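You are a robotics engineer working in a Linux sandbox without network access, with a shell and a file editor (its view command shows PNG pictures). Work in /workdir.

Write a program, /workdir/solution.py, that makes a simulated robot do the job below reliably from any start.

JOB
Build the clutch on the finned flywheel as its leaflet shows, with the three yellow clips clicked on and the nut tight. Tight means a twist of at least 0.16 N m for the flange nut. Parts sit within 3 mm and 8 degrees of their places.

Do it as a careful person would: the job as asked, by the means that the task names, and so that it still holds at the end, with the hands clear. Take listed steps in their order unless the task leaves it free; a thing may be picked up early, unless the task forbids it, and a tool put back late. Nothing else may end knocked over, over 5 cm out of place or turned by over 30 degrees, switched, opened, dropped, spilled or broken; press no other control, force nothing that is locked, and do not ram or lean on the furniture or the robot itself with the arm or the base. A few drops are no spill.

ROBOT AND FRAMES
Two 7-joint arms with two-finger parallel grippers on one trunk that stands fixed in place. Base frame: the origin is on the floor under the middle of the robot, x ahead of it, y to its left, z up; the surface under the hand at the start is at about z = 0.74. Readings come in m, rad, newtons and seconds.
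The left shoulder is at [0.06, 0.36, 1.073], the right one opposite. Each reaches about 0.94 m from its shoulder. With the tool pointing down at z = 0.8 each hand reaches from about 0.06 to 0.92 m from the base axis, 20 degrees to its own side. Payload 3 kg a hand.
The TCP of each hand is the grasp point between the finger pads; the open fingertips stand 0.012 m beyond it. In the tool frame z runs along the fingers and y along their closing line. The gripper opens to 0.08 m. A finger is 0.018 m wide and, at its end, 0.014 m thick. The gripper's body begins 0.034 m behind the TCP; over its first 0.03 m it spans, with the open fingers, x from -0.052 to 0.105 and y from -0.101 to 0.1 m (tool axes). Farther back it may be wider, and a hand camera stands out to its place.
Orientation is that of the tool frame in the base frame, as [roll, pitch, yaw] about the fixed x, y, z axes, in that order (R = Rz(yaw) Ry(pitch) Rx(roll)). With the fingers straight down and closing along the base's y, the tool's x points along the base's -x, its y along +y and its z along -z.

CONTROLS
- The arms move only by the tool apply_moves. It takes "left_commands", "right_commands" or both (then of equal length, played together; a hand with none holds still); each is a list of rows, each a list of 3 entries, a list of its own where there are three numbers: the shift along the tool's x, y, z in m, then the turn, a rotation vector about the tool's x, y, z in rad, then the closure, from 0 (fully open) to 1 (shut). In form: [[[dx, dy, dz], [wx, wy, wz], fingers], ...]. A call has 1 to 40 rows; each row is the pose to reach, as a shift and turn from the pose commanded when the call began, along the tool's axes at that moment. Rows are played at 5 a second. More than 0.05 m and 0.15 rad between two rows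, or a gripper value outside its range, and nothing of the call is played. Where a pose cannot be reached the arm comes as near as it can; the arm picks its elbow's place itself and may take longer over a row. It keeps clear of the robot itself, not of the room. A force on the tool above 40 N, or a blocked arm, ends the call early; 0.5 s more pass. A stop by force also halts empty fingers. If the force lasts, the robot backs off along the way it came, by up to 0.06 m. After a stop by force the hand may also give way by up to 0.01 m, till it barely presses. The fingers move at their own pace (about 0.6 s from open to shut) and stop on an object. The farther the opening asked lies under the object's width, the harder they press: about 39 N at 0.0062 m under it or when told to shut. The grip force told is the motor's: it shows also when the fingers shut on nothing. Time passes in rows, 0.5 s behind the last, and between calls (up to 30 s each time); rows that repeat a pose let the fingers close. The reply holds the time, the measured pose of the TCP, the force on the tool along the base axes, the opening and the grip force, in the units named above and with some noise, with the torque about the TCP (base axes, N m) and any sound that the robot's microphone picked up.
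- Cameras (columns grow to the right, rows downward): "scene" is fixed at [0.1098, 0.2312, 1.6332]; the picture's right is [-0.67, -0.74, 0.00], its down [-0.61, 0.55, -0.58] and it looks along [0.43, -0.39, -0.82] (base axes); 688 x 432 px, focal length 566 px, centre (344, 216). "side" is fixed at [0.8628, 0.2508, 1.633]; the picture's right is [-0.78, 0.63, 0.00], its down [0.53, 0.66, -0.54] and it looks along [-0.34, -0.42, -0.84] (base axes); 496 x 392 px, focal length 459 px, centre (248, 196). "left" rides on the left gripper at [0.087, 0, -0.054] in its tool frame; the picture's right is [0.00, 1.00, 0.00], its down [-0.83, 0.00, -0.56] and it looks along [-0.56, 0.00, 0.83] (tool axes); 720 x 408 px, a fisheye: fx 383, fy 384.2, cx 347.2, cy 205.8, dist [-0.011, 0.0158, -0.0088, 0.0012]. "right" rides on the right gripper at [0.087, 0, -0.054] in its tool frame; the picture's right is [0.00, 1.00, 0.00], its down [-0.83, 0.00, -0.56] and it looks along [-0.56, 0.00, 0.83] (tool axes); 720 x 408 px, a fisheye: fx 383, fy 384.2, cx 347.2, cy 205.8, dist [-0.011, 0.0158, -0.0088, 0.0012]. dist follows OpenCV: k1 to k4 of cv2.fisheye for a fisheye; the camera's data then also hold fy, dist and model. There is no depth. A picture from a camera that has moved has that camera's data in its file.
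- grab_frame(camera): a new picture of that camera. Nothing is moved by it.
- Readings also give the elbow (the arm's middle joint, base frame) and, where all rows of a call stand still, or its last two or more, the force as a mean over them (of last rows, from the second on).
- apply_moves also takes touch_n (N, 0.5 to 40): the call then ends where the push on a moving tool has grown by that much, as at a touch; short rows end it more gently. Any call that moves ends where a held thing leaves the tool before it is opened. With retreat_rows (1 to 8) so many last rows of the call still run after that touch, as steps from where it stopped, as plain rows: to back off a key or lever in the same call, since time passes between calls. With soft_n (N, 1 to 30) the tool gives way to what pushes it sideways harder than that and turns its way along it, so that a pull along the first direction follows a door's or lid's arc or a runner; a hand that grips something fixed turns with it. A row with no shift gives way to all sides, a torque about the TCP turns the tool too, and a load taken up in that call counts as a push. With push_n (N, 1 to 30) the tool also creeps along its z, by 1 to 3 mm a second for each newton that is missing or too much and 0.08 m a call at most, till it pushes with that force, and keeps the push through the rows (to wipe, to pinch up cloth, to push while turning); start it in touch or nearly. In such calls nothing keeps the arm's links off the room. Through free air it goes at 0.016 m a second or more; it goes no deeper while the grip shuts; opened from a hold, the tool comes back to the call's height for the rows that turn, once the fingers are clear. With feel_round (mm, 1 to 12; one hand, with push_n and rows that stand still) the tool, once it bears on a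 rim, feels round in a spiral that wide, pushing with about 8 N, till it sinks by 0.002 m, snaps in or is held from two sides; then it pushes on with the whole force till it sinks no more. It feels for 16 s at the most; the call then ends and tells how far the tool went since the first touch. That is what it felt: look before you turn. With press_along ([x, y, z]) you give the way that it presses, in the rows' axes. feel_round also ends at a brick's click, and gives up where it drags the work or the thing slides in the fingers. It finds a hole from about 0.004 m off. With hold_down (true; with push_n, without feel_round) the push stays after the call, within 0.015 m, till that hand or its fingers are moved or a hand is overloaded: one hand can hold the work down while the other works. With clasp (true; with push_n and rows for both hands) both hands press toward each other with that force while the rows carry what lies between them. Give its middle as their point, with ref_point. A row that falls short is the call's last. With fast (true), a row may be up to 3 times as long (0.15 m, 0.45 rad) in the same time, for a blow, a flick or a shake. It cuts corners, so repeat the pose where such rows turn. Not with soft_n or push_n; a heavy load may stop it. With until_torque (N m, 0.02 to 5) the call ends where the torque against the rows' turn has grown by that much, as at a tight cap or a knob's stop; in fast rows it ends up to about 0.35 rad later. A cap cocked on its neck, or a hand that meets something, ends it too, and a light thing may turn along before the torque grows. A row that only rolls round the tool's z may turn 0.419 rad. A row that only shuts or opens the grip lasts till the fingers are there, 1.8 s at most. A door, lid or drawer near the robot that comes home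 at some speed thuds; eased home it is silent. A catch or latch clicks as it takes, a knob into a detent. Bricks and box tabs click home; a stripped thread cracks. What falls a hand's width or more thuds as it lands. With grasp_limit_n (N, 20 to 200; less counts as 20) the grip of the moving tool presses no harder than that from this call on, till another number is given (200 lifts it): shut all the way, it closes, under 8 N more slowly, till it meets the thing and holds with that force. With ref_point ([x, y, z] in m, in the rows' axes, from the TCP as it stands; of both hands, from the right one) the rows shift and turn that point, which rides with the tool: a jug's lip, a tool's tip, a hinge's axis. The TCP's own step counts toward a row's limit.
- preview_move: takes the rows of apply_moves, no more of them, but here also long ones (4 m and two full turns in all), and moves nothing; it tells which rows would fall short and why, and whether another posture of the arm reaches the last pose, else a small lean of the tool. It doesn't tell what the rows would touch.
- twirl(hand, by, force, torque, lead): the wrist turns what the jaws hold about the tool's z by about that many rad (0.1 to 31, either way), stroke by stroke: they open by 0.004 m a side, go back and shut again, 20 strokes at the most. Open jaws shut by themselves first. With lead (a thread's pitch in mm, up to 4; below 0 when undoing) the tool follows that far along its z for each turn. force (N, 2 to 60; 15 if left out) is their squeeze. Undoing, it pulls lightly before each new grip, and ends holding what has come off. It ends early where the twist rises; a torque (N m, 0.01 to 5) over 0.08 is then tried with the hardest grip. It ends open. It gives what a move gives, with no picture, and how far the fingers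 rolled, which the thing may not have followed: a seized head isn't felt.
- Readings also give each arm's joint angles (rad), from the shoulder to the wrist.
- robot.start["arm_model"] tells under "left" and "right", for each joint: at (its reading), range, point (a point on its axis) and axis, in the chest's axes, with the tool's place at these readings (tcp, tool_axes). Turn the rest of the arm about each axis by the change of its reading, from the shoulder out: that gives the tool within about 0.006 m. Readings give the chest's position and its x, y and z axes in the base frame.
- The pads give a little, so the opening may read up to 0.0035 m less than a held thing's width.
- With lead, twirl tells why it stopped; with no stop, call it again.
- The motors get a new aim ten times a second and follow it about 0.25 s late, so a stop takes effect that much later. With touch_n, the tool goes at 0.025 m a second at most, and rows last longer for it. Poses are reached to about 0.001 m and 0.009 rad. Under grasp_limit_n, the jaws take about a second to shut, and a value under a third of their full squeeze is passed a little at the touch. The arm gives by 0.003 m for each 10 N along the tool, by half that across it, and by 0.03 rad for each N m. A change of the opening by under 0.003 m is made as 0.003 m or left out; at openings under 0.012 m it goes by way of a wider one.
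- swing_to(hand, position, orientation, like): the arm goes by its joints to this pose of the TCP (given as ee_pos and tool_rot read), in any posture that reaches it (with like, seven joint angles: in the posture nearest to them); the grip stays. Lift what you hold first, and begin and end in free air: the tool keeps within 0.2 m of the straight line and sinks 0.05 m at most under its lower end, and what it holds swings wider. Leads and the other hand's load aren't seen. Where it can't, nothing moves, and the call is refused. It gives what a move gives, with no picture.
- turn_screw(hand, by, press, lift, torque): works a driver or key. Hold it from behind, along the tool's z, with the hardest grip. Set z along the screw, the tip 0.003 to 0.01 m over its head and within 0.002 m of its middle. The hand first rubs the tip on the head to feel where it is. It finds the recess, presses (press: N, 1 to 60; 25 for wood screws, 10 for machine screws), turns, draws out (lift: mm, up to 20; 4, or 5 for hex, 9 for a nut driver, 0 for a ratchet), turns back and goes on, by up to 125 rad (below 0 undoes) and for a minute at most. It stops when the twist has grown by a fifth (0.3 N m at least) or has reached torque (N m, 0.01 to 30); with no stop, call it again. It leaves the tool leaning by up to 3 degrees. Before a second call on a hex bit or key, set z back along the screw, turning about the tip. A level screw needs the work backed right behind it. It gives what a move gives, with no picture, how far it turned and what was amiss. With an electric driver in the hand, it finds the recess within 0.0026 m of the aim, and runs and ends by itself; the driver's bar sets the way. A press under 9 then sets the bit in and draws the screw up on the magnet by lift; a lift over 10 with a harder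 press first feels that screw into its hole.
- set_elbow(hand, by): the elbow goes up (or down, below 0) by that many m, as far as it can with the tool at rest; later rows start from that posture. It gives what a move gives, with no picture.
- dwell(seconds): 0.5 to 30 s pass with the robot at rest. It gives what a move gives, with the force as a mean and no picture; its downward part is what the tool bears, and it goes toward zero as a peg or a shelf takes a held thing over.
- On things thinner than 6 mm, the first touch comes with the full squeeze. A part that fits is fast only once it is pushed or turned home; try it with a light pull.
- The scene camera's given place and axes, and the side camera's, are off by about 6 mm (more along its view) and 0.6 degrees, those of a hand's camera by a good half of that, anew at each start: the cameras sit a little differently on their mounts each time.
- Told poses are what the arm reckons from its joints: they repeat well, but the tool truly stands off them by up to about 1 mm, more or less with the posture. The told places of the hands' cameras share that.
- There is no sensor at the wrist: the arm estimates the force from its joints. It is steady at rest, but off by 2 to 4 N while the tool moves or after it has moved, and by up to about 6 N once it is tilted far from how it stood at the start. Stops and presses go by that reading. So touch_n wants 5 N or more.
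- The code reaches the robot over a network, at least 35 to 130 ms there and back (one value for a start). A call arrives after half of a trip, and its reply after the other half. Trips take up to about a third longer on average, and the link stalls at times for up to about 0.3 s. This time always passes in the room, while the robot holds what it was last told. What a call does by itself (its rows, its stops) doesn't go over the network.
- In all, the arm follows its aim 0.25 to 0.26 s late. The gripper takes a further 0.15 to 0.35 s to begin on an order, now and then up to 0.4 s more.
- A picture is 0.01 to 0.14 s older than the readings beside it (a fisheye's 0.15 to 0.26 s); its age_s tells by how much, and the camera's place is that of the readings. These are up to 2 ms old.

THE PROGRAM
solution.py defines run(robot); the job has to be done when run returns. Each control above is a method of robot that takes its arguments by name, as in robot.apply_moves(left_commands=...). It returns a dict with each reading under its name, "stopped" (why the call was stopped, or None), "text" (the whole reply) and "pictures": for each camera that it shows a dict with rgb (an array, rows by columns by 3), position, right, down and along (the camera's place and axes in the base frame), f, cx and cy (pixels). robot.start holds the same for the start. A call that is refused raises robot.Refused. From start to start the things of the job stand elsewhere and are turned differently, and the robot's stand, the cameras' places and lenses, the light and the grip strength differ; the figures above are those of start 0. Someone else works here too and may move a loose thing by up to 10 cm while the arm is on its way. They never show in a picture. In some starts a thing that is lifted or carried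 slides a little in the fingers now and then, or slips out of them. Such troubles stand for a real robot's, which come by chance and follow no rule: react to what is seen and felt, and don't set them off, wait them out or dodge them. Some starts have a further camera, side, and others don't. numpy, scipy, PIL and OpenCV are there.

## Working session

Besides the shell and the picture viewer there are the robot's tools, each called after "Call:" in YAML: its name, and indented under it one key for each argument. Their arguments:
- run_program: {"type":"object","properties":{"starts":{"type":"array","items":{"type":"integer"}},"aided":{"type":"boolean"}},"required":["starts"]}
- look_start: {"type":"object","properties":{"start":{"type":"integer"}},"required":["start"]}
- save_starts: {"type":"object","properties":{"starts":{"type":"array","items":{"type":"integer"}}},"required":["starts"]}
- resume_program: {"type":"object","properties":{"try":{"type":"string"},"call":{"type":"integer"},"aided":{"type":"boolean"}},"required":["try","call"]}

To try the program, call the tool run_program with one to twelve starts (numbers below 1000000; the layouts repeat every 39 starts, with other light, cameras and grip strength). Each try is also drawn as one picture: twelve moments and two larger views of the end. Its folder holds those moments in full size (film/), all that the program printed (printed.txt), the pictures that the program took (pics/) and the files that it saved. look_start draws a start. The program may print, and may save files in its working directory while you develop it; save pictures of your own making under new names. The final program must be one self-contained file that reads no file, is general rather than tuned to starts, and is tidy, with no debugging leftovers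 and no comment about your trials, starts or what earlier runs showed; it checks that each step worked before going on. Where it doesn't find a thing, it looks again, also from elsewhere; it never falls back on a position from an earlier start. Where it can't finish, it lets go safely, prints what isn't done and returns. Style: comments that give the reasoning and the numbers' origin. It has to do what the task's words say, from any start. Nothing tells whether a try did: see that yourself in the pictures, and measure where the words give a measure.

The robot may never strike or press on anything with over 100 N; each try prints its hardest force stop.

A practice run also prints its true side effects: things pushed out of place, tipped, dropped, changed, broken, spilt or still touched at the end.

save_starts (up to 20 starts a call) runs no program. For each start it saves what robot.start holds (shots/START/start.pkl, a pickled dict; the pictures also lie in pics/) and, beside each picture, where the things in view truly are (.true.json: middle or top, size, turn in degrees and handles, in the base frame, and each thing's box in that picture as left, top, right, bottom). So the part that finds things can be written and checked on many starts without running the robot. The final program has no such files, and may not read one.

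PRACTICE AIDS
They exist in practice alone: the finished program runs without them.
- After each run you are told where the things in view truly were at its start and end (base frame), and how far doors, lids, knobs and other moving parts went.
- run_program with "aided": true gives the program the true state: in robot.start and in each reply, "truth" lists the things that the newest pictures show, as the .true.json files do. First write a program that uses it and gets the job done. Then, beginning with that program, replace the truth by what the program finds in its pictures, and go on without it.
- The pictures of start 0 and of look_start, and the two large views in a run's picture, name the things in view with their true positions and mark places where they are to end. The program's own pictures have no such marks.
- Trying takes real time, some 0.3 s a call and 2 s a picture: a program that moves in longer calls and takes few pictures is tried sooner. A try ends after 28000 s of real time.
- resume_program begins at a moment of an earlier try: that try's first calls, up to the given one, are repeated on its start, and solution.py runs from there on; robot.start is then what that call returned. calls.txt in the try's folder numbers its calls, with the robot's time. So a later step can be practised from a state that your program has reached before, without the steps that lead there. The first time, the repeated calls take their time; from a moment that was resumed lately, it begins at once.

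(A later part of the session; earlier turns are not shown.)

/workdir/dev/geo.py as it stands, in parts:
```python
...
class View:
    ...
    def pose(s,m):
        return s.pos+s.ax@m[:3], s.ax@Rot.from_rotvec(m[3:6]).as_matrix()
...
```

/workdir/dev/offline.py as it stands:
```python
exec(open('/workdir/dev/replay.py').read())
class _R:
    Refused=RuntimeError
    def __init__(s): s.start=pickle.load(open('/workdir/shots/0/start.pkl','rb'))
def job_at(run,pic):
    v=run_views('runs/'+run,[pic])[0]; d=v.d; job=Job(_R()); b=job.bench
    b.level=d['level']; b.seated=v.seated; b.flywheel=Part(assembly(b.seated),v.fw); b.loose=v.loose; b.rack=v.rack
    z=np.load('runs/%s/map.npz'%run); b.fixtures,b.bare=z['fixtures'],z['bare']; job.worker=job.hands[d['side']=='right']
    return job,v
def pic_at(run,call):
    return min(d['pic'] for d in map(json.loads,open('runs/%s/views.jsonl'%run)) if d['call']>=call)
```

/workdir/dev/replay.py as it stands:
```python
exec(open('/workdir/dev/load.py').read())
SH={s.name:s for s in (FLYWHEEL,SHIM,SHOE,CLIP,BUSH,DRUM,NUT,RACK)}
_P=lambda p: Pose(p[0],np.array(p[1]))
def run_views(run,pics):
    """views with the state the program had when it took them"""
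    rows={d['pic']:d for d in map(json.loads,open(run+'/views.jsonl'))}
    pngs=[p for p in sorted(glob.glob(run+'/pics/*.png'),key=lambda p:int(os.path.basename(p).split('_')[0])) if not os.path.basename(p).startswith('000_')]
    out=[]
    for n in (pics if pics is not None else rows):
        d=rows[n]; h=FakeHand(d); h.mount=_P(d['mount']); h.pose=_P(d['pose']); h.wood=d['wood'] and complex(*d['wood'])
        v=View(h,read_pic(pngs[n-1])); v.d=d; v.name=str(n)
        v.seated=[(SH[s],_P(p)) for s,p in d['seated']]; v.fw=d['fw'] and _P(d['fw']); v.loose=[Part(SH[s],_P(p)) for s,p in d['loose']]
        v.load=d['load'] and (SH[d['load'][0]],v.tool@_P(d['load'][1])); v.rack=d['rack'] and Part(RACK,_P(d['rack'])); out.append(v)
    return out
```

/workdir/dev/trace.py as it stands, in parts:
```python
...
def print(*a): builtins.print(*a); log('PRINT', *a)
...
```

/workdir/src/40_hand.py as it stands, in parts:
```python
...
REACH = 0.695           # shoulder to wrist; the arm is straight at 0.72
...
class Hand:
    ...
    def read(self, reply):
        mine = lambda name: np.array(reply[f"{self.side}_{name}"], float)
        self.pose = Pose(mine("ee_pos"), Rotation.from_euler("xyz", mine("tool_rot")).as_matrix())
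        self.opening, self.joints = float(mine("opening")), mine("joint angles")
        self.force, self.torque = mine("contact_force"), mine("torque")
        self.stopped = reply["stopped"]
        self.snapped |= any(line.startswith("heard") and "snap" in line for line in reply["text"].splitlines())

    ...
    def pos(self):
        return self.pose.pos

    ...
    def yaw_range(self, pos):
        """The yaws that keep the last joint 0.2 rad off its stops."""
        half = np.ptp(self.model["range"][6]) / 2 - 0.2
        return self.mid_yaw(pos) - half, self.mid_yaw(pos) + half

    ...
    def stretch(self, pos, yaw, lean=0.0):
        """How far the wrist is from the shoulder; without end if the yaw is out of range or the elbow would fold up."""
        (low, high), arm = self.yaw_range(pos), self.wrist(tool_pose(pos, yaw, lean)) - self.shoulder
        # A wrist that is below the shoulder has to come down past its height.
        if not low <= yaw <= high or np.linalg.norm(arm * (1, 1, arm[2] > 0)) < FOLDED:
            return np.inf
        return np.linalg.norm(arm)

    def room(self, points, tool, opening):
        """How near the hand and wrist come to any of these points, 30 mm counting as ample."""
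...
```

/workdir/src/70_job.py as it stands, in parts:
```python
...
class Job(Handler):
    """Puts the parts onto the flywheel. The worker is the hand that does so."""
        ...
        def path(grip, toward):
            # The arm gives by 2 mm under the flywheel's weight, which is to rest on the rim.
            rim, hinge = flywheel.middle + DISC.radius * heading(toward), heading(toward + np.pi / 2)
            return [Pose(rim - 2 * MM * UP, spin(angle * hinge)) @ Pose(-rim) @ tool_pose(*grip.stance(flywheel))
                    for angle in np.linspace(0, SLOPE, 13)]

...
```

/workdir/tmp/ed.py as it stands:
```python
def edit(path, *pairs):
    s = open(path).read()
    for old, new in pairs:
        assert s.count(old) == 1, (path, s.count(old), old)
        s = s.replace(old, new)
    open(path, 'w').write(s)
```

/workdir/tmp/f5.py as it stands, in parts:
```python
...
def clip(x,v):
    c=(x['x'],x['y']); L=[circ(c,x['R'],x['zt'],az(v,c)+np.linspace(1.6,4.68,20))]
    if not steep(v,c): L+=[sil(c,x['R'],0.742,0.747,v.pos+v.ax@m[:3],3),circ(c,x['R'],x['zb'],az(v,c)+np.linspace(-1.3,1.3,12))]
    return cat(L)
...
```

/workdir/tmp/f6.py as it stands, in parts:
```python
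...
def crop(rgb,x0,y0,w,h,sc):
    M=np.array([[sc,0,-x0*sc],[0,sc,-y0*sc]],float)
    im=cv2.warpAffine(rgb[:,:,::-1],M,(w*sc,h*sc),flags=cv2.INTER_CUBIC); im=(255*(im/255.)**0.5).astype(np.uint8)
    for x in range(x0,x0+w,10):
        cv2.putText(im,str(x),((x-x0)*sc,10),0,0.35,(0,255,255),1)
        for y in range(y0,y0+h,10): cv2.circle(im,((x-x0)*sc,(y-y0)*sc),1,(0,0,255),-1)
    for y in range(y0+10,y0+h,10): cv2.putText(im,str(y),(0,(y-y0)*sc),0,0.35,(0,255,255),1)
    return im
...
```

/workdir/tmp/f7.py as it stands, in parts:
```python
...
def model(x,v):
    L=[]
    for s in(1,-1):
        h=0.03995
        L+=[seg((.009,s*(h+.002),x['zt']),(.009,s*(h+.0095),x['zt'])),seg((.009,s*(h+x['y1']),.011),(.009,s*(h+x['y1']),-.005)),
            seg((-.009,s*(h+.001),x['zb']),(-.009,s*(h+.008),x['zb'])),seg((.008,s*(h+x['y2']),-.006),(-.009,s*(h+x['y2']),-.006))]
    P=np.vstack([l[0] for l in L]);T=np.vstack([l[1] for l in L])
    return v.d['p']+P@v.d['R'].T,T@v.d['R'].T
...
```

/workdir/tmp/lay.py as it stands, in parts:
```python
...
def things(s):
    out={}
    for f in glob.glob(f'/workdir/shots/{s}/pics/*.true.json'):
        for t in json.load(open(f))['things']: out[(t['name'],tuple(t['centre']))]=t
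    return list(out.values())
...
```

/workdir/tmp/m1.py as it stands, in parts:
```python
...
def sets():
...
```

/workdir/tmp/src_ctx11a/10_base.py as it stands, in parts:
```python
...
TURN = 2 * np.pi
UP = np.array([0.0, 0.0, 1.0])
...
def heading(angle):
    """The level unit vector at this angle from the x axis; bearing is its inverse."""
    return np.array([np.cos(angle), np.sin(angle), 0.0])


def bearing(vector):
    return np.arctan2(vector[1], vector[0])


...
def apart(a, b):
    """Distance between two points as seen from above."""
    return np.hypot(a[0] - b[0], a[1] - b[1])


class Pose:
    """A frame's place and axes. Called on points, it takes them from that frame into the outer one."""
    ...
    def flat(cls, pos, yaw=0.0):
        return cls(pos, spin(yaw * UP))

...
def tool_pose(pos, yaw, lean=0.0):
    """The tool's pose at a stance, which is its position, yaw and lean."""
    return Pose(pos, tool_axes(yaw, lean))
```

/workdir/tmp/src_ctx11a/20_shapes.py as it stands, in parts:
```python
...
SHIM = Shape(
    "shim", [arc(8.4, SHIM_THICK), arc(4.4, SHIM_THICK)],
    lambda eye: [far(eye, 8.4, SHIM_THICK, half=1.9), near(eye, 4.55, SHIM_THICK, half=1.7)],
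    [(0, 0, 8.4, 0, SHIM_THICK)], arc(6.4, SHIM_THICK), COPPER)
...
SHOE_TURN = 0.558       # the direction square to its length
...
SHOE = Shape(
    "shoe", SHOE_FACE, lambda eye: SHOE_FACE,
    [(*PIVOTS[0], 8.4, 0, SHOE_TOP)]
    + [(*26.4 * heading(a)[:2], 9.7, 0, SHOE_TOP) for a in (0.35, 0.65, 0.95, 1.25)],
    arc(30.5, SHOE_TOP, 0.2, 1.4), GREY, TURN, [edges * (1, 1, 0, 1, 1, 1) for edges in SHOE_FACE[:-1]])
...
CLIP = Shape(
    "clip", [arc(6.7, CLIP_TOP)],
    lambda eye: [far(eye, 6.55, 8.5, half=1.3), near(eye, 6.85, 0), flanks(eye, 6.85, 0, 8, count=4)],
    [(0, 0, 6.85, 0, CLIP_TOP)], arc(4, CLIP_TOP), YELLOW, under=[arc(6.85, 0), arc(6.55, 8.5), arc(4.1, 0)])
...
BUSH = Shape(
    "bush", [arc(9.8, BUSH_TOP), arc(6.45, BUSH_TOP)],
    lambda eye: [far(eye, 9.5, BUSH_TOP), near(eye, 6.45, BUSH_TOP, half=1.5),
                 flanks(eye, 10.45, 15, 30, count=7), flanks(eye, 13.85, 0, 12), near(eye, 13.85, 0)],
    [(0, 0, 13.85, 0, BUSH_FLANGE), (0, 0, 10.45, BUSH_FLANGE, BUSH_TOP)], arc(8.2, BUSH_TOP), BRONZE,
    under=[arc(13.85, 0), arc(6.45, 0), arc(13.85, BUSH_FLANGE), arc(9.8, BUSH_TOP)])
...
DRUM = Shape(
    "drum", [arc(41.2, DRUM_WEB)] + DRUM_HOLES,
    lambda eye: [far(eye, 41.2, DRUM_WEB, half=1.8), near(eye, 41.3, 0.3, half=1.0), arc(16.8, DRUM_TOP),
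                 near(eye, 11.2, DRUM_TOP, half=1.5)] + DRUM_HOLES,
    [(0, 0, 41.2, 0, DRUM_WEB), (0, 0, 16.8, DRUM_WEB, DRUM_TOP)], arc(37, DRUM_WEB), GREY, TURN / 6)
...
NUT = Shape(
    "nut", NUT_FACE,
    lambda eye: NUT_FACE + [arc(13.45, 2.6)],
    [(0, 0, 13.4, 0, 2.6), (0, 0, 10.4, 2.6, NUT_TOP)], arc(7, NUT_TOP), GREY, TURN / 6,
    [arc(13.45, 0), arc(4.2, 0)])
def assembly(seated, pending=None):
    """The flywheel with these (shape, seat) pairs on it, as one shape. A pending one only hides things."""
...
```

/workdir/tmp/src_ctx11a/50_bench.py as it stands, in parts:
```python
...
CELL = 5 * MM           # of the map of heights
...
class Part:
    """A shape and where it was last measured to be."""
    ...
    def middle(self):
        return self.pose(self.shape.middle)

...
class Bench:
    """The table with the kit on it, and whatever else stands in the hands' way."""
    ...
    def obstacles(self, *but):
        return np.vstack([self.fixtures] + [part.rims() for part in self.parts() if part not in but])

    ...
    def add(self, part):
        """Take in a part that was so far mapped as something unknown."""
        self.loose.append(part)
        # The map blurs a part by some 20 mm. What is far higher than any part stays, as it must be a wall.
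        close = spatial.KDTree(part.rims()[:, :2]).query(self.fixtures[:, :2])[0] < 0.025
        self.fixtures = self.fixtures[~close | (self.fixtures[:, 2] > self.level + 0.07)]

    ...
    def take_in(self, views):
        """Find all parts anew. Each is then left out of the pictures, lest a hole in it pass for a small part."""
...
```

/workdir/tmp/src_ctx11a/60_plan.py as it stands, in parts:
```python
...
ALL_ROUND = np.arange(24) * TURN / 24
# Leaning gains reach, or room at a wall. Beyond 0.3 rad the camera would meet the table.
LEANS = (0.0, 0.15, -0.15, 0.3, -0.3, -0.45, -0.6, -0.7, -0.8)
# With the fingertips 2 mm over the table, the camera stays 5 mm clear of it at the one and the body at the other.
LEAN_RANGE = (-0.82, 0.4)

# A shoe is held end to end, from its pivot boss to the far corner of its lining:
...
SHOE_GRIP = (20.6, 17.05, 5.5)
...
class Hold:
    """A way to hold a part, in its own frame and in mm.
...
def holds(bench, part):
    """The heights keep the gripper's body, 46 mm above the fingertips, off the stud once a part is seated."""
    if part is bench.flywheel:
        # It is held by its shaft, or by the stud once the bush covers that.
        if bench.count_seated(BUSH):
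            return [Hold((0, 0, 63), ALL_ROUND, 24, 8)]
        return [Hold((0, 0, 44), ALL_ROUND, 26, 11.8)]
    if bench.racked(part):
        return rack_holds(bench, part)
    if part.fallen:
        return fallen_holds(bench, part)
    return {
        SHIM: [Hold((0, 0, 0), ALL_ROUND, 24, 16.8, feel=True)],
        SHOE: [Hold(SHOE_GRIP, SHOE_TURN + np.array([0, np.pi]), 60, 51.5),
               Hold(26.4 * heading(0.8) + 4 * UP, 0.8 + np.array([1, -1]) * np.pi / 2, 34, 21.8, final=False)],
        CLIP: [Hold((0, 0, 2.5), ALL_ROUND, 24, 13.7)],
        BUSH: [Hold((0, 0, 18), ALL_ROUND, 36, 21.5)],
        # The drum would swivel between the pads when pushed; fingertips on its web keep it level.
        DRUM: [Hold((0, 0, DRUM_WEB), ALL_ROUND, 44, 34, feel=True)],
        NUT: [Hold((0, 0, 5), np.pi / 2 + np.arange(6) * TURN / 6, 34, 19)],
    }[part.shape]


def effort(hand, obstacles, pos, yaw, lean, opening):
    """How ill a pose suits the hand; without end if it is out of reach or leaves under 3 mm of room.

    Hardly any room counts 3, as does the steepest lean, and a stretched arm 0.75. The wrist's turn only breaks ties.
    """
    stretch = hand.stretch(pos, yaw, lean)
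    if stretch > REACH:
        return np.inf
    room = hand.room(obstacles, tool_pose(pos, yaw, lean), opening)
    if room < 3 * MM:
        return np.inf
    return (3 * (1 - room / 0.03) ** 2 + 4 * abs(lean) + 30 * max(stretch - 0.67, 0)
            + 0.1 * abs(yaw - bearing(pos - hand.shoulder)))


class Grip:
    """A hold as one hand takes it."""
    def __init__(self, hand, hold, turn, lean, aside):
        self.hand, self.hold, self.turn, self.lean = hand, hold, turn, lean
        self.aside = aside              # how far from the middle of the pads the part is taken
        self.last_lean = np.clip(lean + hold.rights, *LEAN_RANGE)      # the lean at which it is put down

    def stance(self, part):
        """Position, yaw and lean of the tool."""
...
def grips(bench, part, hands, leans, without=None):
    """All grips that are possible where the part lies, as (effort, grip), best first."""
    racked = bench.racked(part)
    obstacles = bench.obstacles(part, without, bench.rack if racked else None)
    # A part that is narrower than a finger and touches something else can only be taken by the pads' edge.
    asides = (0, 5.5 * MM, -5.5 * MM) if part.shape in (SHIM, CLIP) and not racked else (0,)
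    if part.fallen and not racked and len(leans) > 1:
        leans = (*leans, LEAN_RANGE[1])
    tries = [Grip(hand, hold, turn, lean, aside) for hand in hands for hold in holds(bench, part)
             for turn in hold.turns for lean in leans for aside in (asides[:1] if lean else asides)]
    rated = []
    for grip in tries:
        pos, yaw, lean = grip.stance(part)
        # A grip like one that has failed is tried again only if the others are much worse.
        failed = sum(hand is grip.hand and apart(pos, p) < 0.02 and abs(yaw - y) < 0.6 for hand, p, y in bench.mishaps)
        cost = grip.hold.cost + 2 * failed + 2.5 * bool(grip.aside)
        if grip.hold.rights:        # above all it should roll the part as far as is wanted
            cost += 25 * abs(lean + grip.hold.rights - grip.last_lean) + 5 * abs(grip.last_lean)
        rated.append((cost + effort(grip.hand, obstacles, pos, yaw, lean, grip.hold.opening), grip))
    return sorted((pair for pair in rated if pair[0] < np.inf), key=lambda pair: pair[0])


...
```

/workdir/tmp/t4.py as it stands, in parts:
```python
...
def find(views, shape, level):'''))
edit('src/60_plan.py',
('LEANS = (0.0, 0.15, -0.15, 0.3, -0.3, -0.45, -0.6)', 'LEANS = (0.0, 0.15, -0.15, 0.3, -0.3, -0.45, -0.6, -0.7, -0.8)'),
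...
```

```bash
cd /workdir && cat > tmp/n4.py <<'E'
exec(open('/workdir/dev/offline.py').read())
ims=[]
for run,call in (('048_start135',238),('048_start138',427)):
  job,v=job_at(run,pic_at(run,call)); b=job.bench
  im=np.full((300,200),0.0); f=b.fixtures
  i=np.round((f[:,1]+0.8)/CELL).astype(int); j=np.round((f[:,0]-0.25)/CELL).astype(int)
  np.maximum.at(im,(i,j),f[:,2]-0.74+0.01)
  im=cv2.applyColorMap(np.clip(im*1500,0,255).astype(np.uint8),cv2.COLORMAP_JET)
  for p in b.loose: cv2.circle(im,(int((p.middle[0]-0.25)/CELL),int((p.middle[1]+0.8)/CELL)),2,(255,255,255),-1)
  ims.append(cv2.resize(im[::-1],None,fx=3,fy=3,interpolation=cv2.INTER_NEAREST))
  if '138' in run:
    for y in np.arange(-0.44,-0.30,0.01):
        print('%.2f'%y,[int(1000*f[(abs(f[:,1]-y)<0.001)&(abs(f[:,0]-x)<0.001),2].max(initial=0.74)-740) for x in np.arange(0.84,1.0,0.01)])
cv2.imwrite('tmp/v.png',np.hstack(ims))
E
python3 tmp/n4.py; python3 -c "
from PIL import Image
a=Image.open('/workdir/runs/048_start138/film.png').crop((0,600,640,1000)); b=Image.open('/workdir/tmp/v.png'); c=Image.new('RGB',(1840,900)); c.paste(b,(0,0)); c.paste(a,(1200,0)); c.save('/workdir/tmp/v.png')"
```

```text
-0.44 [0, 0, 0, 0, 0, 0, 0, 0, 0, 0, 0, 0, 0, 0, 0, 0, 0]
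-0.43 [0, 0, 0, 0, 0, 0, 0, 0, 0, 0, 0, 0, 0, 0, 0, 0, 0]
-0.42 [0, 0, 0, 0, 0, 0, 0, 0, 0, 0, 0, 0, 0, 0, 0, 0, 0]
-0.41 [0, 0, 0, 0, 0, 0, 0, 0, 0, 0, 0, 0, 0, 0, 0, 0, 0]
-0.40 [0, 0, 0, 0, 0, 0, 0, 0, 0, 0, 0, 0, 0, 0, 0, 0, 0]
-0.39 [0, 0, 0, 0, 0, 0, 0, 0, 0, 0, 0, 0, 0, 0, 0, 0, 0]
-0.38 [0, 0, 0, 0, 0, 0, 0, 0, 0, 0, 0, 0, 0, 0, 0, 0, 0]
-0.37 [0, 0, 0, 0, 0, 0, 0, 0, 0, 0, 0, 0, 0, 0, 0, 0, 0]
-0.36 [0, 0, 0, 0, 0, 0, 0, 0, 0, 0, 0, 0, 0, 0, 0, 0, 0]
-0.35 [0, 0, 0, 0, 0, 0, 0, 0, 0, 0, 0, 0, 0, 0, 0, 0, 0]
-0.34 [0, 0, 0, 0, 0, 0, 0, 0, 0, 0, 0, 0, 0, 0, 0, 0, 0]
-0.33 [0, 0, 0, 0, 0, 0, 0, 0, 0, 0, 0, 0, 0, 0, 10, 10, 0]
-0.32 [0, 0, 0, 0, 0, 0, 0, 0, 0, 0, 0, 9, 27, 45, 63, 81, 99]
-0.31 [0, 0, 0, 0, 0, 0, 0, 9, 27, 45, 63, 81, 99, 117, 135, 153, 171]
-0.30 [0, 0, 0, 0, 9, 27, 45, 63, 81, 99, 117, 135, 153, 171, 189, 207, 225]
```

View /workdir/tmp/v.png

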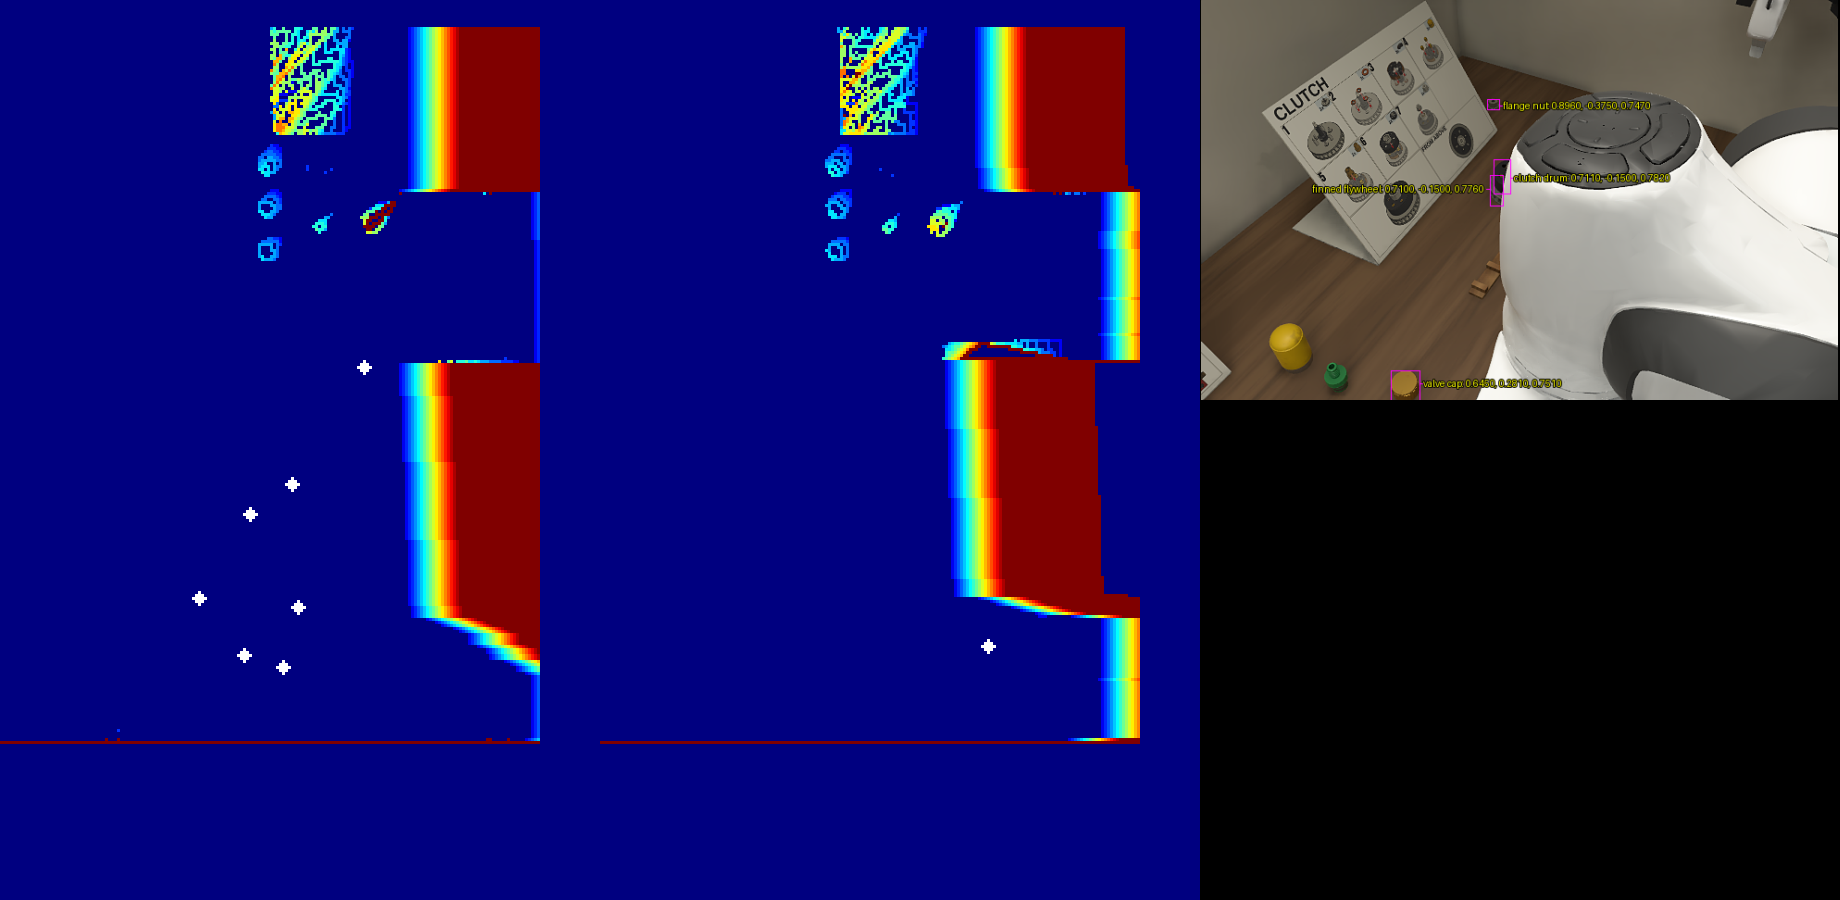

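```bash
cd /workdir && cat tmp/m5.py; ls runs | grep "^01[78]_" | tr '\n' ' '
```

```text
exec(open('/workdir/tmp/m1.py').read().split("if __name__")[0])
part=int(sys.argv[1])
for i,(name,views,_) in enumerate(sets()):
    if i%2!=part: continue
    t0=time.process_time(); b=Bench(); b.take_in(views); s=int(name.split('start')[1])
    bad=[(p.shape.name,p.middle.round(3)) for p in b.loose+[b.flywheel] if min([apart(p.middle,t) for t in truth(s,p.shape.name)] or [9])>0.012]
    print(name,len(b.loose),bad,len(b.fixtures),len(b.bare),'%.1fs'%(time.process_time()-t0),[(x[:2]*1000).round().astype(int).tolist() for x in b.spots if x[0]<0.9 and x[1]<0.15])
017_start40 017_start46 017_start48 017_start52 018_start55 018_start57 018_start58 018_start60 018_start63 018_start66 018_start68 018_start74 
```

```bash
cd /workdir && cat tmp/m1.py | head -40; cat tmp/lay.py | head -20
```

```text
exec(open('/workdir/dev/replay.py').read())
sys.path.insert(0,'/workdir/tmp'); import lay
def truth(s,name): return [t['centre'] for t in lay.things(s%39) if name in t['name']]
def sets():
    for r in SURVEYS:
        v,th=survey_views(r); yield r[-11:],v,[t['centre'] for t in th if 'clip' in t['name']]
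    for r in sorted(glob.glob('/workdir/runs/0[34][039]_start*')+glob.glob('/workdir/runs/04[45]_start*')):
        if not os.path.exists(r+'/views.jsonl') or r.endswith(('030_start44',)): continue
        vs=run_views(r,list(range(1,13)))
        last=run_views(r,[13])[0]
        for side in ('left','right'):
            mine=[v for v in vs if v.hand.side==side]; h=mine[0].hand; h.mount=h.told_mount; find_pads(h,mine[0]); w=np.median(np.vstack([v.chroma[v.clear>0] for v in mine]),axis=0)@(1,1j)
            for v in mine: v.hand.mount=h.mount; v.hand.wood=w
        yield r[-12:],vs,truth(int(r.split('start')[1]),'clip')
if __name__=='__main__':
  out=[]
  for name,views,tr in sets():
    for i,view in enumerate(views):
        ahead = view.camera.pos + 0.13 * heading(bearing(view.camera.axes[:, 2]))
        for score,pose in search(view,CLIP,np.append(ahead[:2],TABLE),0.25,MM,12):
            pose=fit([view],CLIP,pose,spread(2,turn=0.05),(3,2,2))
            around = arc(CLIP.radius / MM + 8, 0)[:, :3] + pose(CLIP.middle)
            if coloured(view,CLIP,pose):
                d=min(apart(pose.pos,t) for t in tr)
                out.append(dict(run=name,view=i,pos=pose.pos[:2].round(3).tolist(),d=round(d,3),score=round(score,2),m=round(match([view],CLIP,pose),2),wood=round(share_coloured(view,around,WOOD),2),yel=round(share_coloured(view,around,YELLOW),2),off=round(abs(pose.pos-ahead)[:2].max(),3)))
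  pickle.dump(out,open('tmp/m1.pkl','wb'))
import json,glob,numpy as np
np.set_printoptions(suppress=True,linewidth=200)
def things(s):
    out={}
    for f in glob.glob(f'/workdir/shots/{s}/pics/*.true.json'):
        for t in json.load(open(f))['things']: out[(t['name'],tuple(t['centre']))]=t
    return list(out.values())
if __name__=='__main__':
  for s in range(39):
    T=things(s); g=lambda n:[t for t in T if t['name']==n]
    cap=sorted(g('valve cap'),key=lambda t:t['centre'][1]); 
    f=g('finned flywheel')[0]['centre']; r=lambda c,y:round(np.hypot(c[0]-0.06,c[1]-y),2)
    sh=sorted(g('copper shim'),key=lambda t:t['centre'][1])
    print(s,'fw',f[:2],r(f,-0.36),r(f,0.36),'dx',round(cap[0]['centre'][0]-0.595,3) if cap else None,'|',[(t['centre'][0],t['centre'][1],int(t['centre'][2]*1000-740),t['tilt']) for t in sh],r(sh[0]['centre'],-0.36) if sh else '',r(sh[-1]['centre'],0.36) if sh else '')
```

```bash
cd /workdir && sed -i "s#glob.glob('/workdir/runs/04\[45\]_start\*')#glob.glob('/workdir/runs/04[1458]_start*')#" tmp/m1.py && cat > tmp/q1.py <<'E'
src=open('/workdir/tmp/m1.py').read().split("if __name__")[0].replace("    for r in SURVEYS:\n","    for r in SURVEYS:\n        if not want(r): continue\n").replace("        vs=run_views(r,list","        if not want(r): continue\n        vs=run_views(r,list")
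part=int(sys.argv[1]) if 'sys' in dir() else int(__import__('sys').argv[1]); done=set()
def want(r):
    s=int(r.split('start')[1])%39
    if s in done or s%2!=part: return False
    done.add(s); return True
exec(src)
out={}
for name,views,_ in sets():
    b=Bench(); b.take_in(views); s=int(name.split('start')[1])%39
    out[s]=dict(fixtures=b.fixtures,bare=b.bare,fw=(b.flywheel.pose.pos,b.flywheel.pose.axes),loose=[(p.shape.name,p.pose.pos,p.pose.axes) for p in b.loose])
pickle.dump(out,open('tmp/benches%d.pkl'%part,'wb')); print(sorted(out))
E
(python3 tmp/q1.py 0 & python3 tmp/q1.py 1; wait)
```

```text
[1, 3, 5, 7, 9, 11, 13, 15, 17, 19, 21, 23, 25, 27, 29, 31, 33, 35, 37]
[0, 2, 4, 6, 8, 10, 12, 14, 16, 18, 20, 22, 24, 26, 28, 30, 32, 34, 36, 38]
```

```bash
cd /workdir && cat > tmp/q2.py <<'E'
exec(open('/workdir/dev/offline.py').read())
B={**pickle.load(open('tmp/benches0.pkl','rb')),**pickle.load(open('tmp/benches1.pkl','rb'))}
def bench_of(s):
    job=Job(_R()); b=job.bench; d=B[s]; b.fixtures,b.bare=d['fixtures'],d['bare']; b.flywheel=Part(assembly([]),Pose(*d['fw'])); b.loose=[Part(SH[n],Pose(p,a)) for n,p,a in d['loose']]
    return job,b
if __name__=='__main__':
  for s in sorted(B):
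    job,b=bench_of(s); f=b.fixtures; m=(abs(f[:,1]+0.1)<0.02)&(f[:,0]>0.7); front=f[m,0].min()
    out=[]
    for p in b.loose:
        if p.shape is SHIM or (p.middle[0]<0.78 and p.middle[1]>-0.45 and p.middle[0]>0.42): continue
        g=grips(b,p,job.hands,LEANS)
        if not g: out.append('%s %s NONE'%(p.shape.name,(p.middle[:2]*1000).round()))
        else:
            c,gr=g[0]; st=gr.stance(p)
            if c>2.5: out.append('%s %s c%.1f n%d lean %.2f st%d rm%d'%(p.shape.name,(p.middle[:2]*1000).round(),c,len(g),st[2],1000*gr.hand.stretch(*st),1000*gr.hand.room(b.obstacles(p),tool_pose(*st),gr.hold.opening)))
    print(s,'front %.3f'%front,'maxx %.3f'%max(p.middle[0] for p in b.loose),out)
E
time python3 tmp/q2.py
```

```text
0 front 0.820 maxx 0.782 []
1 front 0.830 maxx 0.774 []
2 front 0.830 maxx 0.776 []
3 front 0.810 maxx 0.743 []
4 front 0.830 maxx 0.749 []
5 front 0.835 maxx 0.773 []
6 front 0.825 maxx 0.760 []
7 front 0.835 maxx 0.744 []
8 front 0.835 maxx 0.736 []
9 front 0.885 maxx 0.811 []
10 front 0.830 maxx 0.760 []
11 front 0.885 maxx 0.818 []
12 front 0.880 maxx 0.827 []
13 front 0.880 maxx 0.844 ['shoe [817.  29.] c4.4 n1 lean -0.45 st678 rm5']
14 front 0.880 maxx 0.848 []
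15 front 0.835 maxx 0.767 []
16 front 0.920 maxx 0.872 []
17 front 0.880 maxx 0.761 []
18 front 0.920 maxx 0.865 ['shoe [860.  86.] NONE', 'shoe [ 865. -163.] c2.9 n4 lean -0.60 st678 rm30']
19 front 0.835 maxx 0.753 []
20 front 0.830 maxx 0.752 []
21 front 0.830 maxx 0.896 ['nut [ 896. -376.] NONE']
22 front 0.820 maxx 0.701 []
23 front 0.860 maxx 0.845 ['shoe [845.  92.] c4.1 n3 lean -0.60 st666 rm9']
24 front 0.925 maxx 0.873 ['bush [ 873. -119.] c3.1 n6 lean -0.45 st692 rm19']
25 front 0.885 maxx 0.823 []
26 front 0.835 maxx 0.706 []
27 front 0.910 maxx 0.865 ['bush [ 865. -141.] c2.9 n8 lean -0.45 st681 rm18']
28 front 0.870 maxx 0.823 ['nut [823. -44.] c3.8 n2 lean -0.45 st674 rm8']
29 front 0.835 maxx 0.761 []
30 front 0.825 maxx 0.705 []
31 front 0.830 maxx 0.778 []
32 front 0.835 maxx 0.790 []
33 front 0.830 maxx 0.771 []
34 front 0.835 maxx 0.817 []
35 front 0.970 maxx 0.890 ['nut [ 890. -113.] NONE']
36 front 0.925 maxx 0.878 ['clip [ 878. -267.] c4.0 n4 lean -0.45 st676 rm7']
37 front 0.830 maxx 0.773 []
38 front 0.830 maxx 0.771 []
real	0m6.171s
user	0m5.831s
sys	0m0.122s
```

```bash
cd /workdir && cat > tmp/q3.py <<'E'
exec(open('/workdir/tmp/q2.py').read().split("if __name__")[0])
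rows=[]
for s in sorted(B):
    job,b=bench_of(s); f=b.fixtures; f=f[f[:,2]<0.775]; t=spatial.KDTree(f[:,:2])
    for p in b.loose:
        if p.shape is SHIM: continue
        gap=t.query(p.middle[:2])[0]
        rows.append((gap,s,p.shape.name,(p.middle[:2]*1000).round(),round(np.hypot(*p.middle[:2]),3),round(min(apart(h.shoulder,p.middle) for h in job.hands),3)))
for r in sorted(rows,key=lambda r:r[0])[:14]: print(round(r[0],3),r[1:])
print()
for r in sorted(rows,key=lambda r:-r[5])[:14]: print(round(r[0],3),r[1:])
E
python3 tmp/q3.py
```

```text
0.034 (14, 'clip', array([ 848., -432.]), np.float64(0.951), np.float64(0.791))
0.036 (13, 'clip', array([ 844., -152.]), np.float64(0.857), np.float64(0.811))
0.038 (0, 'clip', array([ 782., -220.]), np.float64(0.812), np.float64(0.736))
0.045 (27, 'bush', array([ 865., -141.]), np.float64(0.877), np.float64(0.834))
0.047 (28, 'nut', array([823., -44.]), np.float64(0.824), np.float64(0.826))
0.047 (36, 'clip', array([ 878., -267.]), np.float64(0.918), np.float64(0.823))
0.049 (3, 'clip', array([ 614., -477.]), np.float64(0.777), np.float64(0.566))
0.052 (31, 'shoe', array([ 778., -255.]), np.float64(0.819), np.float64(0.726))
0.052 (24, 'bush', array([ 873., -119.]), np.float64(0.881), np.float64(0.848))
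0.053 (12, 'clip', array([ 827., -171.]), np.float64(0.844), np.float64(0.79))
0.055 (18, 'shoe', array([860.,  86.]), np.float64(0.864), np.float64(0.846))
0.056 (21, 'nut', array([ 896., -376.]), np.float64(0.972), np.float64(0.836))
0.056 (34, 'clip', array([779., -56.]), np.float64(0.781), np.float64(0.78))
0.056 (1, 'nut', array([ 774., -212.]), np.float64(0.802), np.float64(0.729))

0.08 (35, 'nut', array([ 890., -113.]), np.float64(0.897), np.float64(0.866))
0.052 (24, 'bush', array([ 873., -119.]), np.float64(0.881), np.float64(0.848))
0.055 (18, 'shoe', array([860.,  86.]), np.float64(0.864), np.float64(0.846))
0.056 (21, 'nut', array([ 896., -376.]), np.float64(0.972), np.float64(0.836))
0.045 (27, 'bush', array([ 865., -141.]), np.float64(0.877), np.float64(0.834))
0.06 (18, 'shoe', array([ 865., -163.]), np.float64(0.88), np.float64(0.829))
0.07 (23, 'shoe', array([845.,  92.]), np.float64(0.85), np.float64(0.829))
0.063 (13, 'shoe', array([817.,  29.]), np.float64(0.817), np.float64(0.826))
0.047 (28, 'nut', array([823., -44.]), np.float64(0.824), np.float64(0.826))
0.106 (35, 'bush', array([ 869., -192.]), np.float64(0.89), np.float64(0.826))
0.08 (16, 'clip', array([840., -94.]), np.float64(0.845), np.float64(0.824))
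0.047 (36, 'clip', array([ 878., -267.]), np.float64(0.918), np.float64(0.823))
0.066 (16, 'drum', array([ 872., -414.]), np.float64(0.965), np.float64(0.814))
0.087 (12, 'clip', array([793.,  -8.]), np.float64(0.793), np.float64(0.813))
```

```bash
cd /workdir && cat > tmp/q4.py <<'E'
exec(open('/workdir/tmp/q2.py').read().split("if __name__")[0])
rng=np.random.default_rng(1); bad={}; N=0
for s in (0,9,13,16,18,21,23,24,35,36):
    job,b=bench_of(s); f=b.fixtures; f=f[f[:,2]<0.775]; t=spatial.KDTree(f[:,:2]); b.loose=[]; b.flywheel.pose.pos[:2]=(0.5,0)
    k=0
    while k<14:
        p=np.array([rng.uniform(0.74,0.9),rng.uniform(-0.5,0.2),0.74]); gap=t.query(p[:2])[0]; far=min(apart(h.shoulder,p) for h in job.hands)
        if gap<0.045 or np.hypot(*p[:2])>0.975 or far>0.87 or (gap>0.08 and far<0.8) or b.fixtures[np.linalg.norm((b.fixtures-p)[:,:2],axis=1)<0.01].size or spatial.KDTree(b.bare[:,:2]).query(p[:2])[0]>0.02: continue
        k+=1; N+=1; yaw=rng.uniform(0,TURN)
        for sh in (SHOE,NUT,CLIP,BUSH,DRUM):
            if sh is DRUM and gap<0.07: continue
            part=Part(sh,Pose.flat(p,yaw*bool(sh.period))@Pose(-sh.middle)); b.loose=[part]
            if not grips(b,part,job.hands,LEANS): bad.setdefault(sh.name,[]).append((s,int(p[0]*1e3),int(p[1]*1e3),int(gap*1e3)))
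print(N)
for k,v in bad.items(): print(k,len(v),v[:12])
E
time python3 tmp/q4.py
cat > tmp/t6.py <<'E'
import sys; sys.path.insert(0,'tmp')
from ed import edit
edit('src/60_plan.py',('''# Leaning gains reach, or room at a wall. Beyond 0.3 rad the camera would meet the table.
LEANS = (0.0, 0.15, -0.15, 0.3, -0.3, -0.45, -0.6, -0.7, -0.8)
# With the fingertips 2 mm over the table, the camera stays 5 mm clear of it at the one and the body at the other.
LEAN_RANGE = (-0.82, 0.4)
''','''# Leaning gains reach, or room at a wall. With the fingertips 2 mm over the table, the gripper's
# body stays 5 mm clear of it at the one end of this range, and the camera at the other.
LEANS = (-0.8, -0.7, -0.6, -0.45, -0.3, -0.15, 0.0, 0.15, 0.3, 0.4)
'''),
('''        SHOE: [Hold(SHOE_GRIP, SHOE_TURN + np.array([0, np.pi]), 60, 51.5),
               Hold(26.4 * heading(0.8) + 4 * UP, 0.8 + np.array([1, -1]) * np.pi / 2, 34, 21.8, final=False)],
''','''        # Just to fetch it, a shoe may also be held across its curve, best in the middle.
        SHOE: [Hold(SHOE_GRIP, SHOE_TURN + np.array([0, np.pi]), 60, 51.5)]
        + [Hold(26.4 * heading(a) + 4 * UP, a + np.array([1, -1]) * np.pi / 2, 34, 21.8, final=False,
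                cost=3 * abs(a - 0.8)) for a in (0.4, 0.6, 0.8, 1.0, 1.2)],
'''),
('''        NUT: [Hold((0, 0, 5), np.pi / 2 + np.arange(6) * TURN / 6, 34, 19)],
''','''        NUT: [Hold((0, 0, 5), np.pi / 2 + np.arange(6) * TURN / 6, 34, 19),
              Hold((0, 0, 5), ALL_ROUND, 34, 20.5, final=False, cost=1.5)],      # off its flats
'''),
('''    Hardly any room counts 3, as does the steepest lean, and a stretched arm 0.75. The wrist's turn only breaks ties.
    """
    stretch = hand.stretch(pos, yaw, lean)
    if stretch > REACH:
        return np.inf
''','''    Hardly any room counts 3, as do the steepest leans and the longest reach. The wrist's turn only breaks ties.
    """
    stretch = hand.stretch(pos, yaw, lean)
    if stretch > REACH + 0.017 * bool(lean):        # a leaning hand only fetches, for which it needs no fine feel
        return np.inf
'''),
('''    return (3 * (1 - room / 0.03) ** 2 + 4 * abs(lean) + 30 * max(stretch - 0.67, 0)
            + 0.1 * abs(yaw - bearing(pos - hand.shoulder)))
''','''    return (3 * (1 - room / 0.03) ** 2 + 4 * abs(lean) + 15 * max(lean - 0.3, 0)
            + 3 * (max(stretch - 0.67, 0) / 0.04) ** 2 + 0.1 * abs(yaw - bearing(pos - hand.shoulder)))
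'''),
('''np.clip(lean + hold.rights, *LEAN_RANGE)      #''','''np.clip(lean + hold.rights, LEANS[0], LEANS[-1])      #'''),
('''    if part.fallen and not racked and len(leans) > 1:
        leans = (*leans, LEAN_RANGE[1])
''',''))
E
python3 tmp/t6.py; grep -n LEAN_RANGE src/*.py; time python3 tmp/q4.py; python3 tmp/q2.py | grep -v "\[\]"
```

```text
140
shoe 34 [(0, 896, 173, 83), (0, 872, -384, 45), (9, 820, -488, 51), (13, 860, -454, 85), (13, 832, 63, 47), (13, 859, -411, 83), (16, 819, -474, 60), (16, 896, -361, 58), (16, 886, -389, 70), (18, 854, 174, 104), (18, 782, -486, 54), (18, 894, 194, 106)]
nut 17 [(0, 896, 173, 83), (0, 872, -384, 45), (13, 860, -454, 85), (16, 896, -361, 58), (18, 782, -486, 54), (18, 894, 194, 106), (21, 841, 186, 61), (21, 882, 184, 54), (23, 852, 104, 80), (23, 898, 169, 120), (23, 886, 180, 103), (23, 846, 148, 111)]
clip 6 [(0, 896, 173, 83), (0, 872, -384, 45), (21, 882, 184, 54), (23, 886, 180, 103), (35, 832, 199, 65), (35, 832, 193, 71)]
bush 3 [(0, 896, 173, 83), (21, 882, 184, 54), (23, 886, 180, 103)]
drum 1 [(0, 896, 173, 83)]
140
shoe 10 [(0, 896, 173, 83), (0, 872, -384, 45), (13, 860, -454, 85), (18, 782, -486, 54), (18, 894, 194, 106), (21, 841, 186, 61), (21, 820, -473, 66), (21, 882, 184, 54), (23, 886, 180, 103), (35, 888, 101, 108)]
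nut 3 [(0, 896, 173, 83), (0, 872, -384, 45), (21, 882, 184, 54)]
clip 3 [(0, 896, 173, 83), (0, 872, -384, 45), (21, 882, 184, 54)]
bush 2 [(0, 896, 173, 83), (21, 882, 184, 54)]
drum 1 [(0, 896, 173, 83)]
13 front 0.880 maxx 0.844 ['shoe [817.  29.] c4.3 n6 lean -0.45 st678 rm5']
18 front 0.920 maxx 0.865 ['shoe [860.  86.] c3.9 n13 lean -0.60 st686 rm26', 'shoe [ 865. -163.] c2.8 n30 lean -0.60 st678 rm30']
21 front 0.830 maxx 0.896 ['nut [ 896. -376.] NONE']
23 front 0.860 maxx 0.845 ['shoe [845.  92.] c3.8 n10 lean 0.30 st695 rm25']
24 front 0.925 maxx 0.873 ['bush [ 873. -119.] c3.4 n14 lean -0.45 st695 rm25']
27 front 0.910 maxx 0.865 ['bush [ 865. -141.] c2.8 n22 lean -0.45 st681 rm18']
28 front 0.870 maxx 0.823 ['nut [823. -44.] c3.7 n21 lean -0.45 st674 rm8']
35 front 0.970 maxx 0.890 ['nut [ 890. -113.] c6.6 n4 lean -0.60 st699 rm3']
36 front 0.925 maxx 0.878 ['clip [ 878. -267.] c3.8 n5 lean -0.45 st676 rm7']
real	0m37.991s
user	0m36.205s
sys	0m1.074s

real	1m12.757s
user	1m8.181s
sys	0m1.907s
```

```bash
cd /workdir && cat > tmp/n5.py <<'E'
exec(open('/workdir/tmp/q2.py').read().split("if __name__")[0])
job,b=bench_of(21); part=[p for p in b.loose if p.shape is NUT][0]; b.loose=[part]; ob=b.obstacles(part); h=job.hands[1]
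f=b.fixtures
for y in np.arange(-0.345,-0.27,0.005):
    print('%.3f'%y,[int(1000*f[(abs(f[:,1]-y)<0.001)&(abs(f[:,0]-x)<0.001),2].max(initial=0.74)-740) for x in np.arange(0.82,1.0,0.01)])
hold=holds(b,part)[1]
for turn in np.arange(48)*TURN/48:
    row=[]
    for lean in LEANS:
        g=Grip(h,hold,turn,lean,0); pos,yaw,_=g.stance(part)
        row.append('%4.0f/%2.0f'%(min(h.stretch(pos,yaw,lean),9)*1000,h.room(ob,tool_pose(pos,yaw,lean),hold.opening)*1000))
    if -0.3<yaw<1.5 or yaw>2 or yaw<-1.8: print('%5.2f'%yaw,*row)
print(h.model['range'][6],h.yaw_range(part.middle))
E
python3 tmp/n5.py; grep -h -i leaflet shots/21/pics/*.true.json | head -3; python3 - <<'E'
import sys; sys.path.insert(0,'/workdir/tmp'); import lay
for s in (0,21,18,35):
  print(s,[t for t in lay.things(s) if 'leaflet' in t['name']][:1])
E
```

```text
-0.345 [0, 0, 0, 0, 0, 0, 0, 0, 0, 0, 0, 0, 0, 0, 0, 18, 36, 54, 72]
-0.340 [0, 0, 0, 0, 0, 0, 0, 0, 0, 0, 0, 0, 0, 0, 0, 18, 36, 54, 72]
-0.335 [0, 0, 0, 0, 0, 0, 0, 0, 0, 0, 0, 0, 0, 18, 36, 54, 72, 90, 108]
-0.330 [0, 0, 0, 0, 0, 0, 0, 0, 0, 0, 0, 0, 18, 36, 54, 72, 90, 108, 126]
-0.325 [0, 0, 0, 0, 0, 0, 0, 0, 0, 0, 9, 27, 45, 63, 81, 99, 117, 135, 153]
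-0.320 [0, 0, 0, 0, 0, 0, 0, 0, 0, 18, 36, 54, 72, 90, 108, 126, 144, 162, 180]
-0.315 [0, 0, 0, 0, 0, 0, 0, 0, 9, 27, 45, 63, 81, 99, 117, 135, 153, 171, 189]
-0.310 [0, 0, 0, 0, 0, 0, 0, 0, 18, 36, 54, 72, 90, 108, 126, 144, 162, 180, 198]
-0.305 [0, 0, 0, 0, 0, 0, 0, 9, 27, 45, 63, 81, 99, 117, 135, 153, 171, 189, 207]
-0.300 [0, 0, 0, 0, 0, 0, 0, 18, 36, 54, 72, 90, 108, 126, 144, 162, 180, 198, 216]
-0.295 [0, 0, 9, 27, 45, 63, 81, 99, 117, 135, 153, 171, 189, 207, 225, 243, 261, 279, 297]
-0.290 [0, 0, 9, 27, 45, 63, 81, 99, 117, 135, 153, 171, 189, 207, 225, 243, 261, 279, 297]
-0.285 [0, 0, 9, 27, 45, 63, 81, 99, 117, 135, 153, 171, 189, 207, 225, 243, 261, 279, 297]
-0.280 [0, 0, 9, 27, 45, 63, 81, 99, 117, 135, 153, 171, 189, 207, 225, 243, 261, 279, 297]
-0.275 [0, 0, 9, 27, 45, 63, 81, 99, 117, 135, 153, 171, 189, 207, 225, 243, 261, 279, 297]
 0.65  901/-84  882/-65  862/-46  833/-15  804/ 0  777/ 0  755/ 0  736/ 0  716/ 0  704/ 0
 0.78  887/-72  869/-54  851/-37  825/-11  799/ 0  775/ 0  755/ 0  738/ 0  720/ 3  710/ 0
 0.91  871/-58  855/-42  839/-27  816/-5  793/ 0  772/ 0  755/ 0  741/ 0  726/ 8  717/ 0
 1.04  853/-44  840/-29  826/-16  806/ 0  787/ 0  769/ 0  755/ 2  744/ 7  731/ 3  725/ 0
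 1.17  835/-28  823/-16  812/-4  795/ 0  780/ 0  766/ 2  755/ 9  747/13  738/ 0  733/ 0
 1.31  816/-12  806/-2  797/ 0  784/ 0  772/ 0  762/ 0  755/ 2  750/ 6  745/ 0  742/ 0
 1.44  796/ 0  789/ 0  782/ 0  773/ 0  765/ 0  759/ 0  755/ 0  753/ 0  752/ 0  752/ 0
 2.09  706/ 0  708/ 0  712/ 0  720/ 0  730/ 0  743/ 0  755/ 0  770/ 0  788/ 0  801/ 0
 2.22  692/ 0  696/ 0  701/ 0  711/ 0  724/ 0  740/ 0  755/ 0  773/ 0  795/ 0  810/ 0
 2.35  681/ 0  686/ 0  692/ 0  704/ 0  719/ 0  738/ 0  755/ 0  775/ 0  800/ 0  818/ 0
 2.48  673/ 0  678/ 0  684/ 0  698/ 0  715/ 0  736/ 0  755/ 0  777/ 0  806/ 0  825/ 0
 2.61  666/ 0  672/ 0  678/ 0  693/ 0  711/ 0  734/ 0  755/ 0  779/ 0  810/ 0  831/ 0
 2.75  663/ 0  667/ 0  674/ 0  689/ 0  708/ 0  732/ 0  755/ 0  781/ 0  813/ 0  835/ 0
 2.88  661/ 0  665/ 0  671/ 0  686/ 0  706/ 0  731/ 0  755/ 0  782/ 0  816/ 0  839/ 0
 3.01  660/ 0  664/ 0  670/ 0  685/ 0  705/ 0  731/ 0  755/ 0  783/ 0  817/ 0  841/ 0
 3.14  660/ 0  663/ 0  669/ 0  684/ 0  705/ 0  731/ 0  755/ 0  783/ 0  817/ 0  841/ 0
 3.27  660/ 0  664/ 0  670/ 0  685/ 0  706/ 0  731/ 0  755/ 0  783/ 0  817/ 0  840/ 0
 3.40  661/ 2  665/ 0  672/ 0  687/ 0  707/ 0  732/ 0  755/ 0  782/ 0  815/ 0  838/-0
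 3.53 9000/ 0 9000/ 5 9000/ 1 9000/ 0 9000/ 0 9000/ 0 9000/ 0 9000/ 0 9000/ 0 9000/-4
 3.66 9000/ 0 9000/ 0 9000/ 0 9000/ 0 9000/ 0 9000/ 0 9000/ 0 9000/ 0 9000/ 0 9000/-6
 3.79 9000/ 0 9000/ 0 9000/ 0 9000/ 0 9000/ 0 9000/ 0 9000/ 0 9000/ 0 9000/ 0 9000/-5
-2.36 9000/ 0 9000/ 0 9000/ 0 9000/ 0 9000/ 0 9000/ 0 9000/ 0 9000/ 0 9000/ 0 9000/-2
-2.23 9000/-4 9000/ 0 9000/ 0 9000/ 0 9000/ 0 9000/ 0 9000/ 0 9000/ 0 9000/ 0 9000/ 0
-2.10 9000/-20 9000/-10 9000/-0 9000/ 0 9000/ 0 9000/ 0 9000/ 0 9000/ 0 9000/ 0 9000/ 0
-1.97 9000/-35 9000/-23 9000/-10 9000/ 0 9000/ 0 9000/ 0 9000/ 0 9000/ 0 9000/ 0 9000/ 0
-1.84  743/-46  741/-33  741/-19  742/ 0  745/ 0  750/ 0  755/ 0  762/ 0  772/ 0  780/ 0
-0.26  931/ 0  909/ 0  885/ 0  850/ 0  816/ 0  782/ 0  755/ 0  731/ 0  706/ 0  692/ 0
-0.13  935/-4  912/ 0  888/ 0  853/ 0  817/ 0  783/ 0  755/ 0  731/ 0  705/ 0  691/ 0
-0.00  936/-26  913/-12  889/-7  853/ 0  817/ 0  783/ 0  755/ 0  731/ 0  705/ 0  691/ 0
 0.13  934/-44  911/-31  888/-23  852/-2  817/ 0  783/ 0  755/ 0  731/ 0  706/ 0  691/ 0
 0.26  930/-58  907/-51  884/-38  850/-10  815/ 0  782/ 0  755/ 0  732/ 0  707/ 0  693/ 0
 0.39  923/-79  901/-68  879/-48  845/-15  812/ 0  781/ 0  755/ 0  733/ 0  709/ 0  696/ 0
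 0.52  913/-84  892/-73  871/-50  840/-16  809/ 0  779/ 0  755/ 0  734/ 0  712/ 0  699/ 0
[-3.6477  2.0769] (np.float64(-1.8960350065071734), np.float64(3.4286449934928265))
0 []
21 []
18 []
35 []
```

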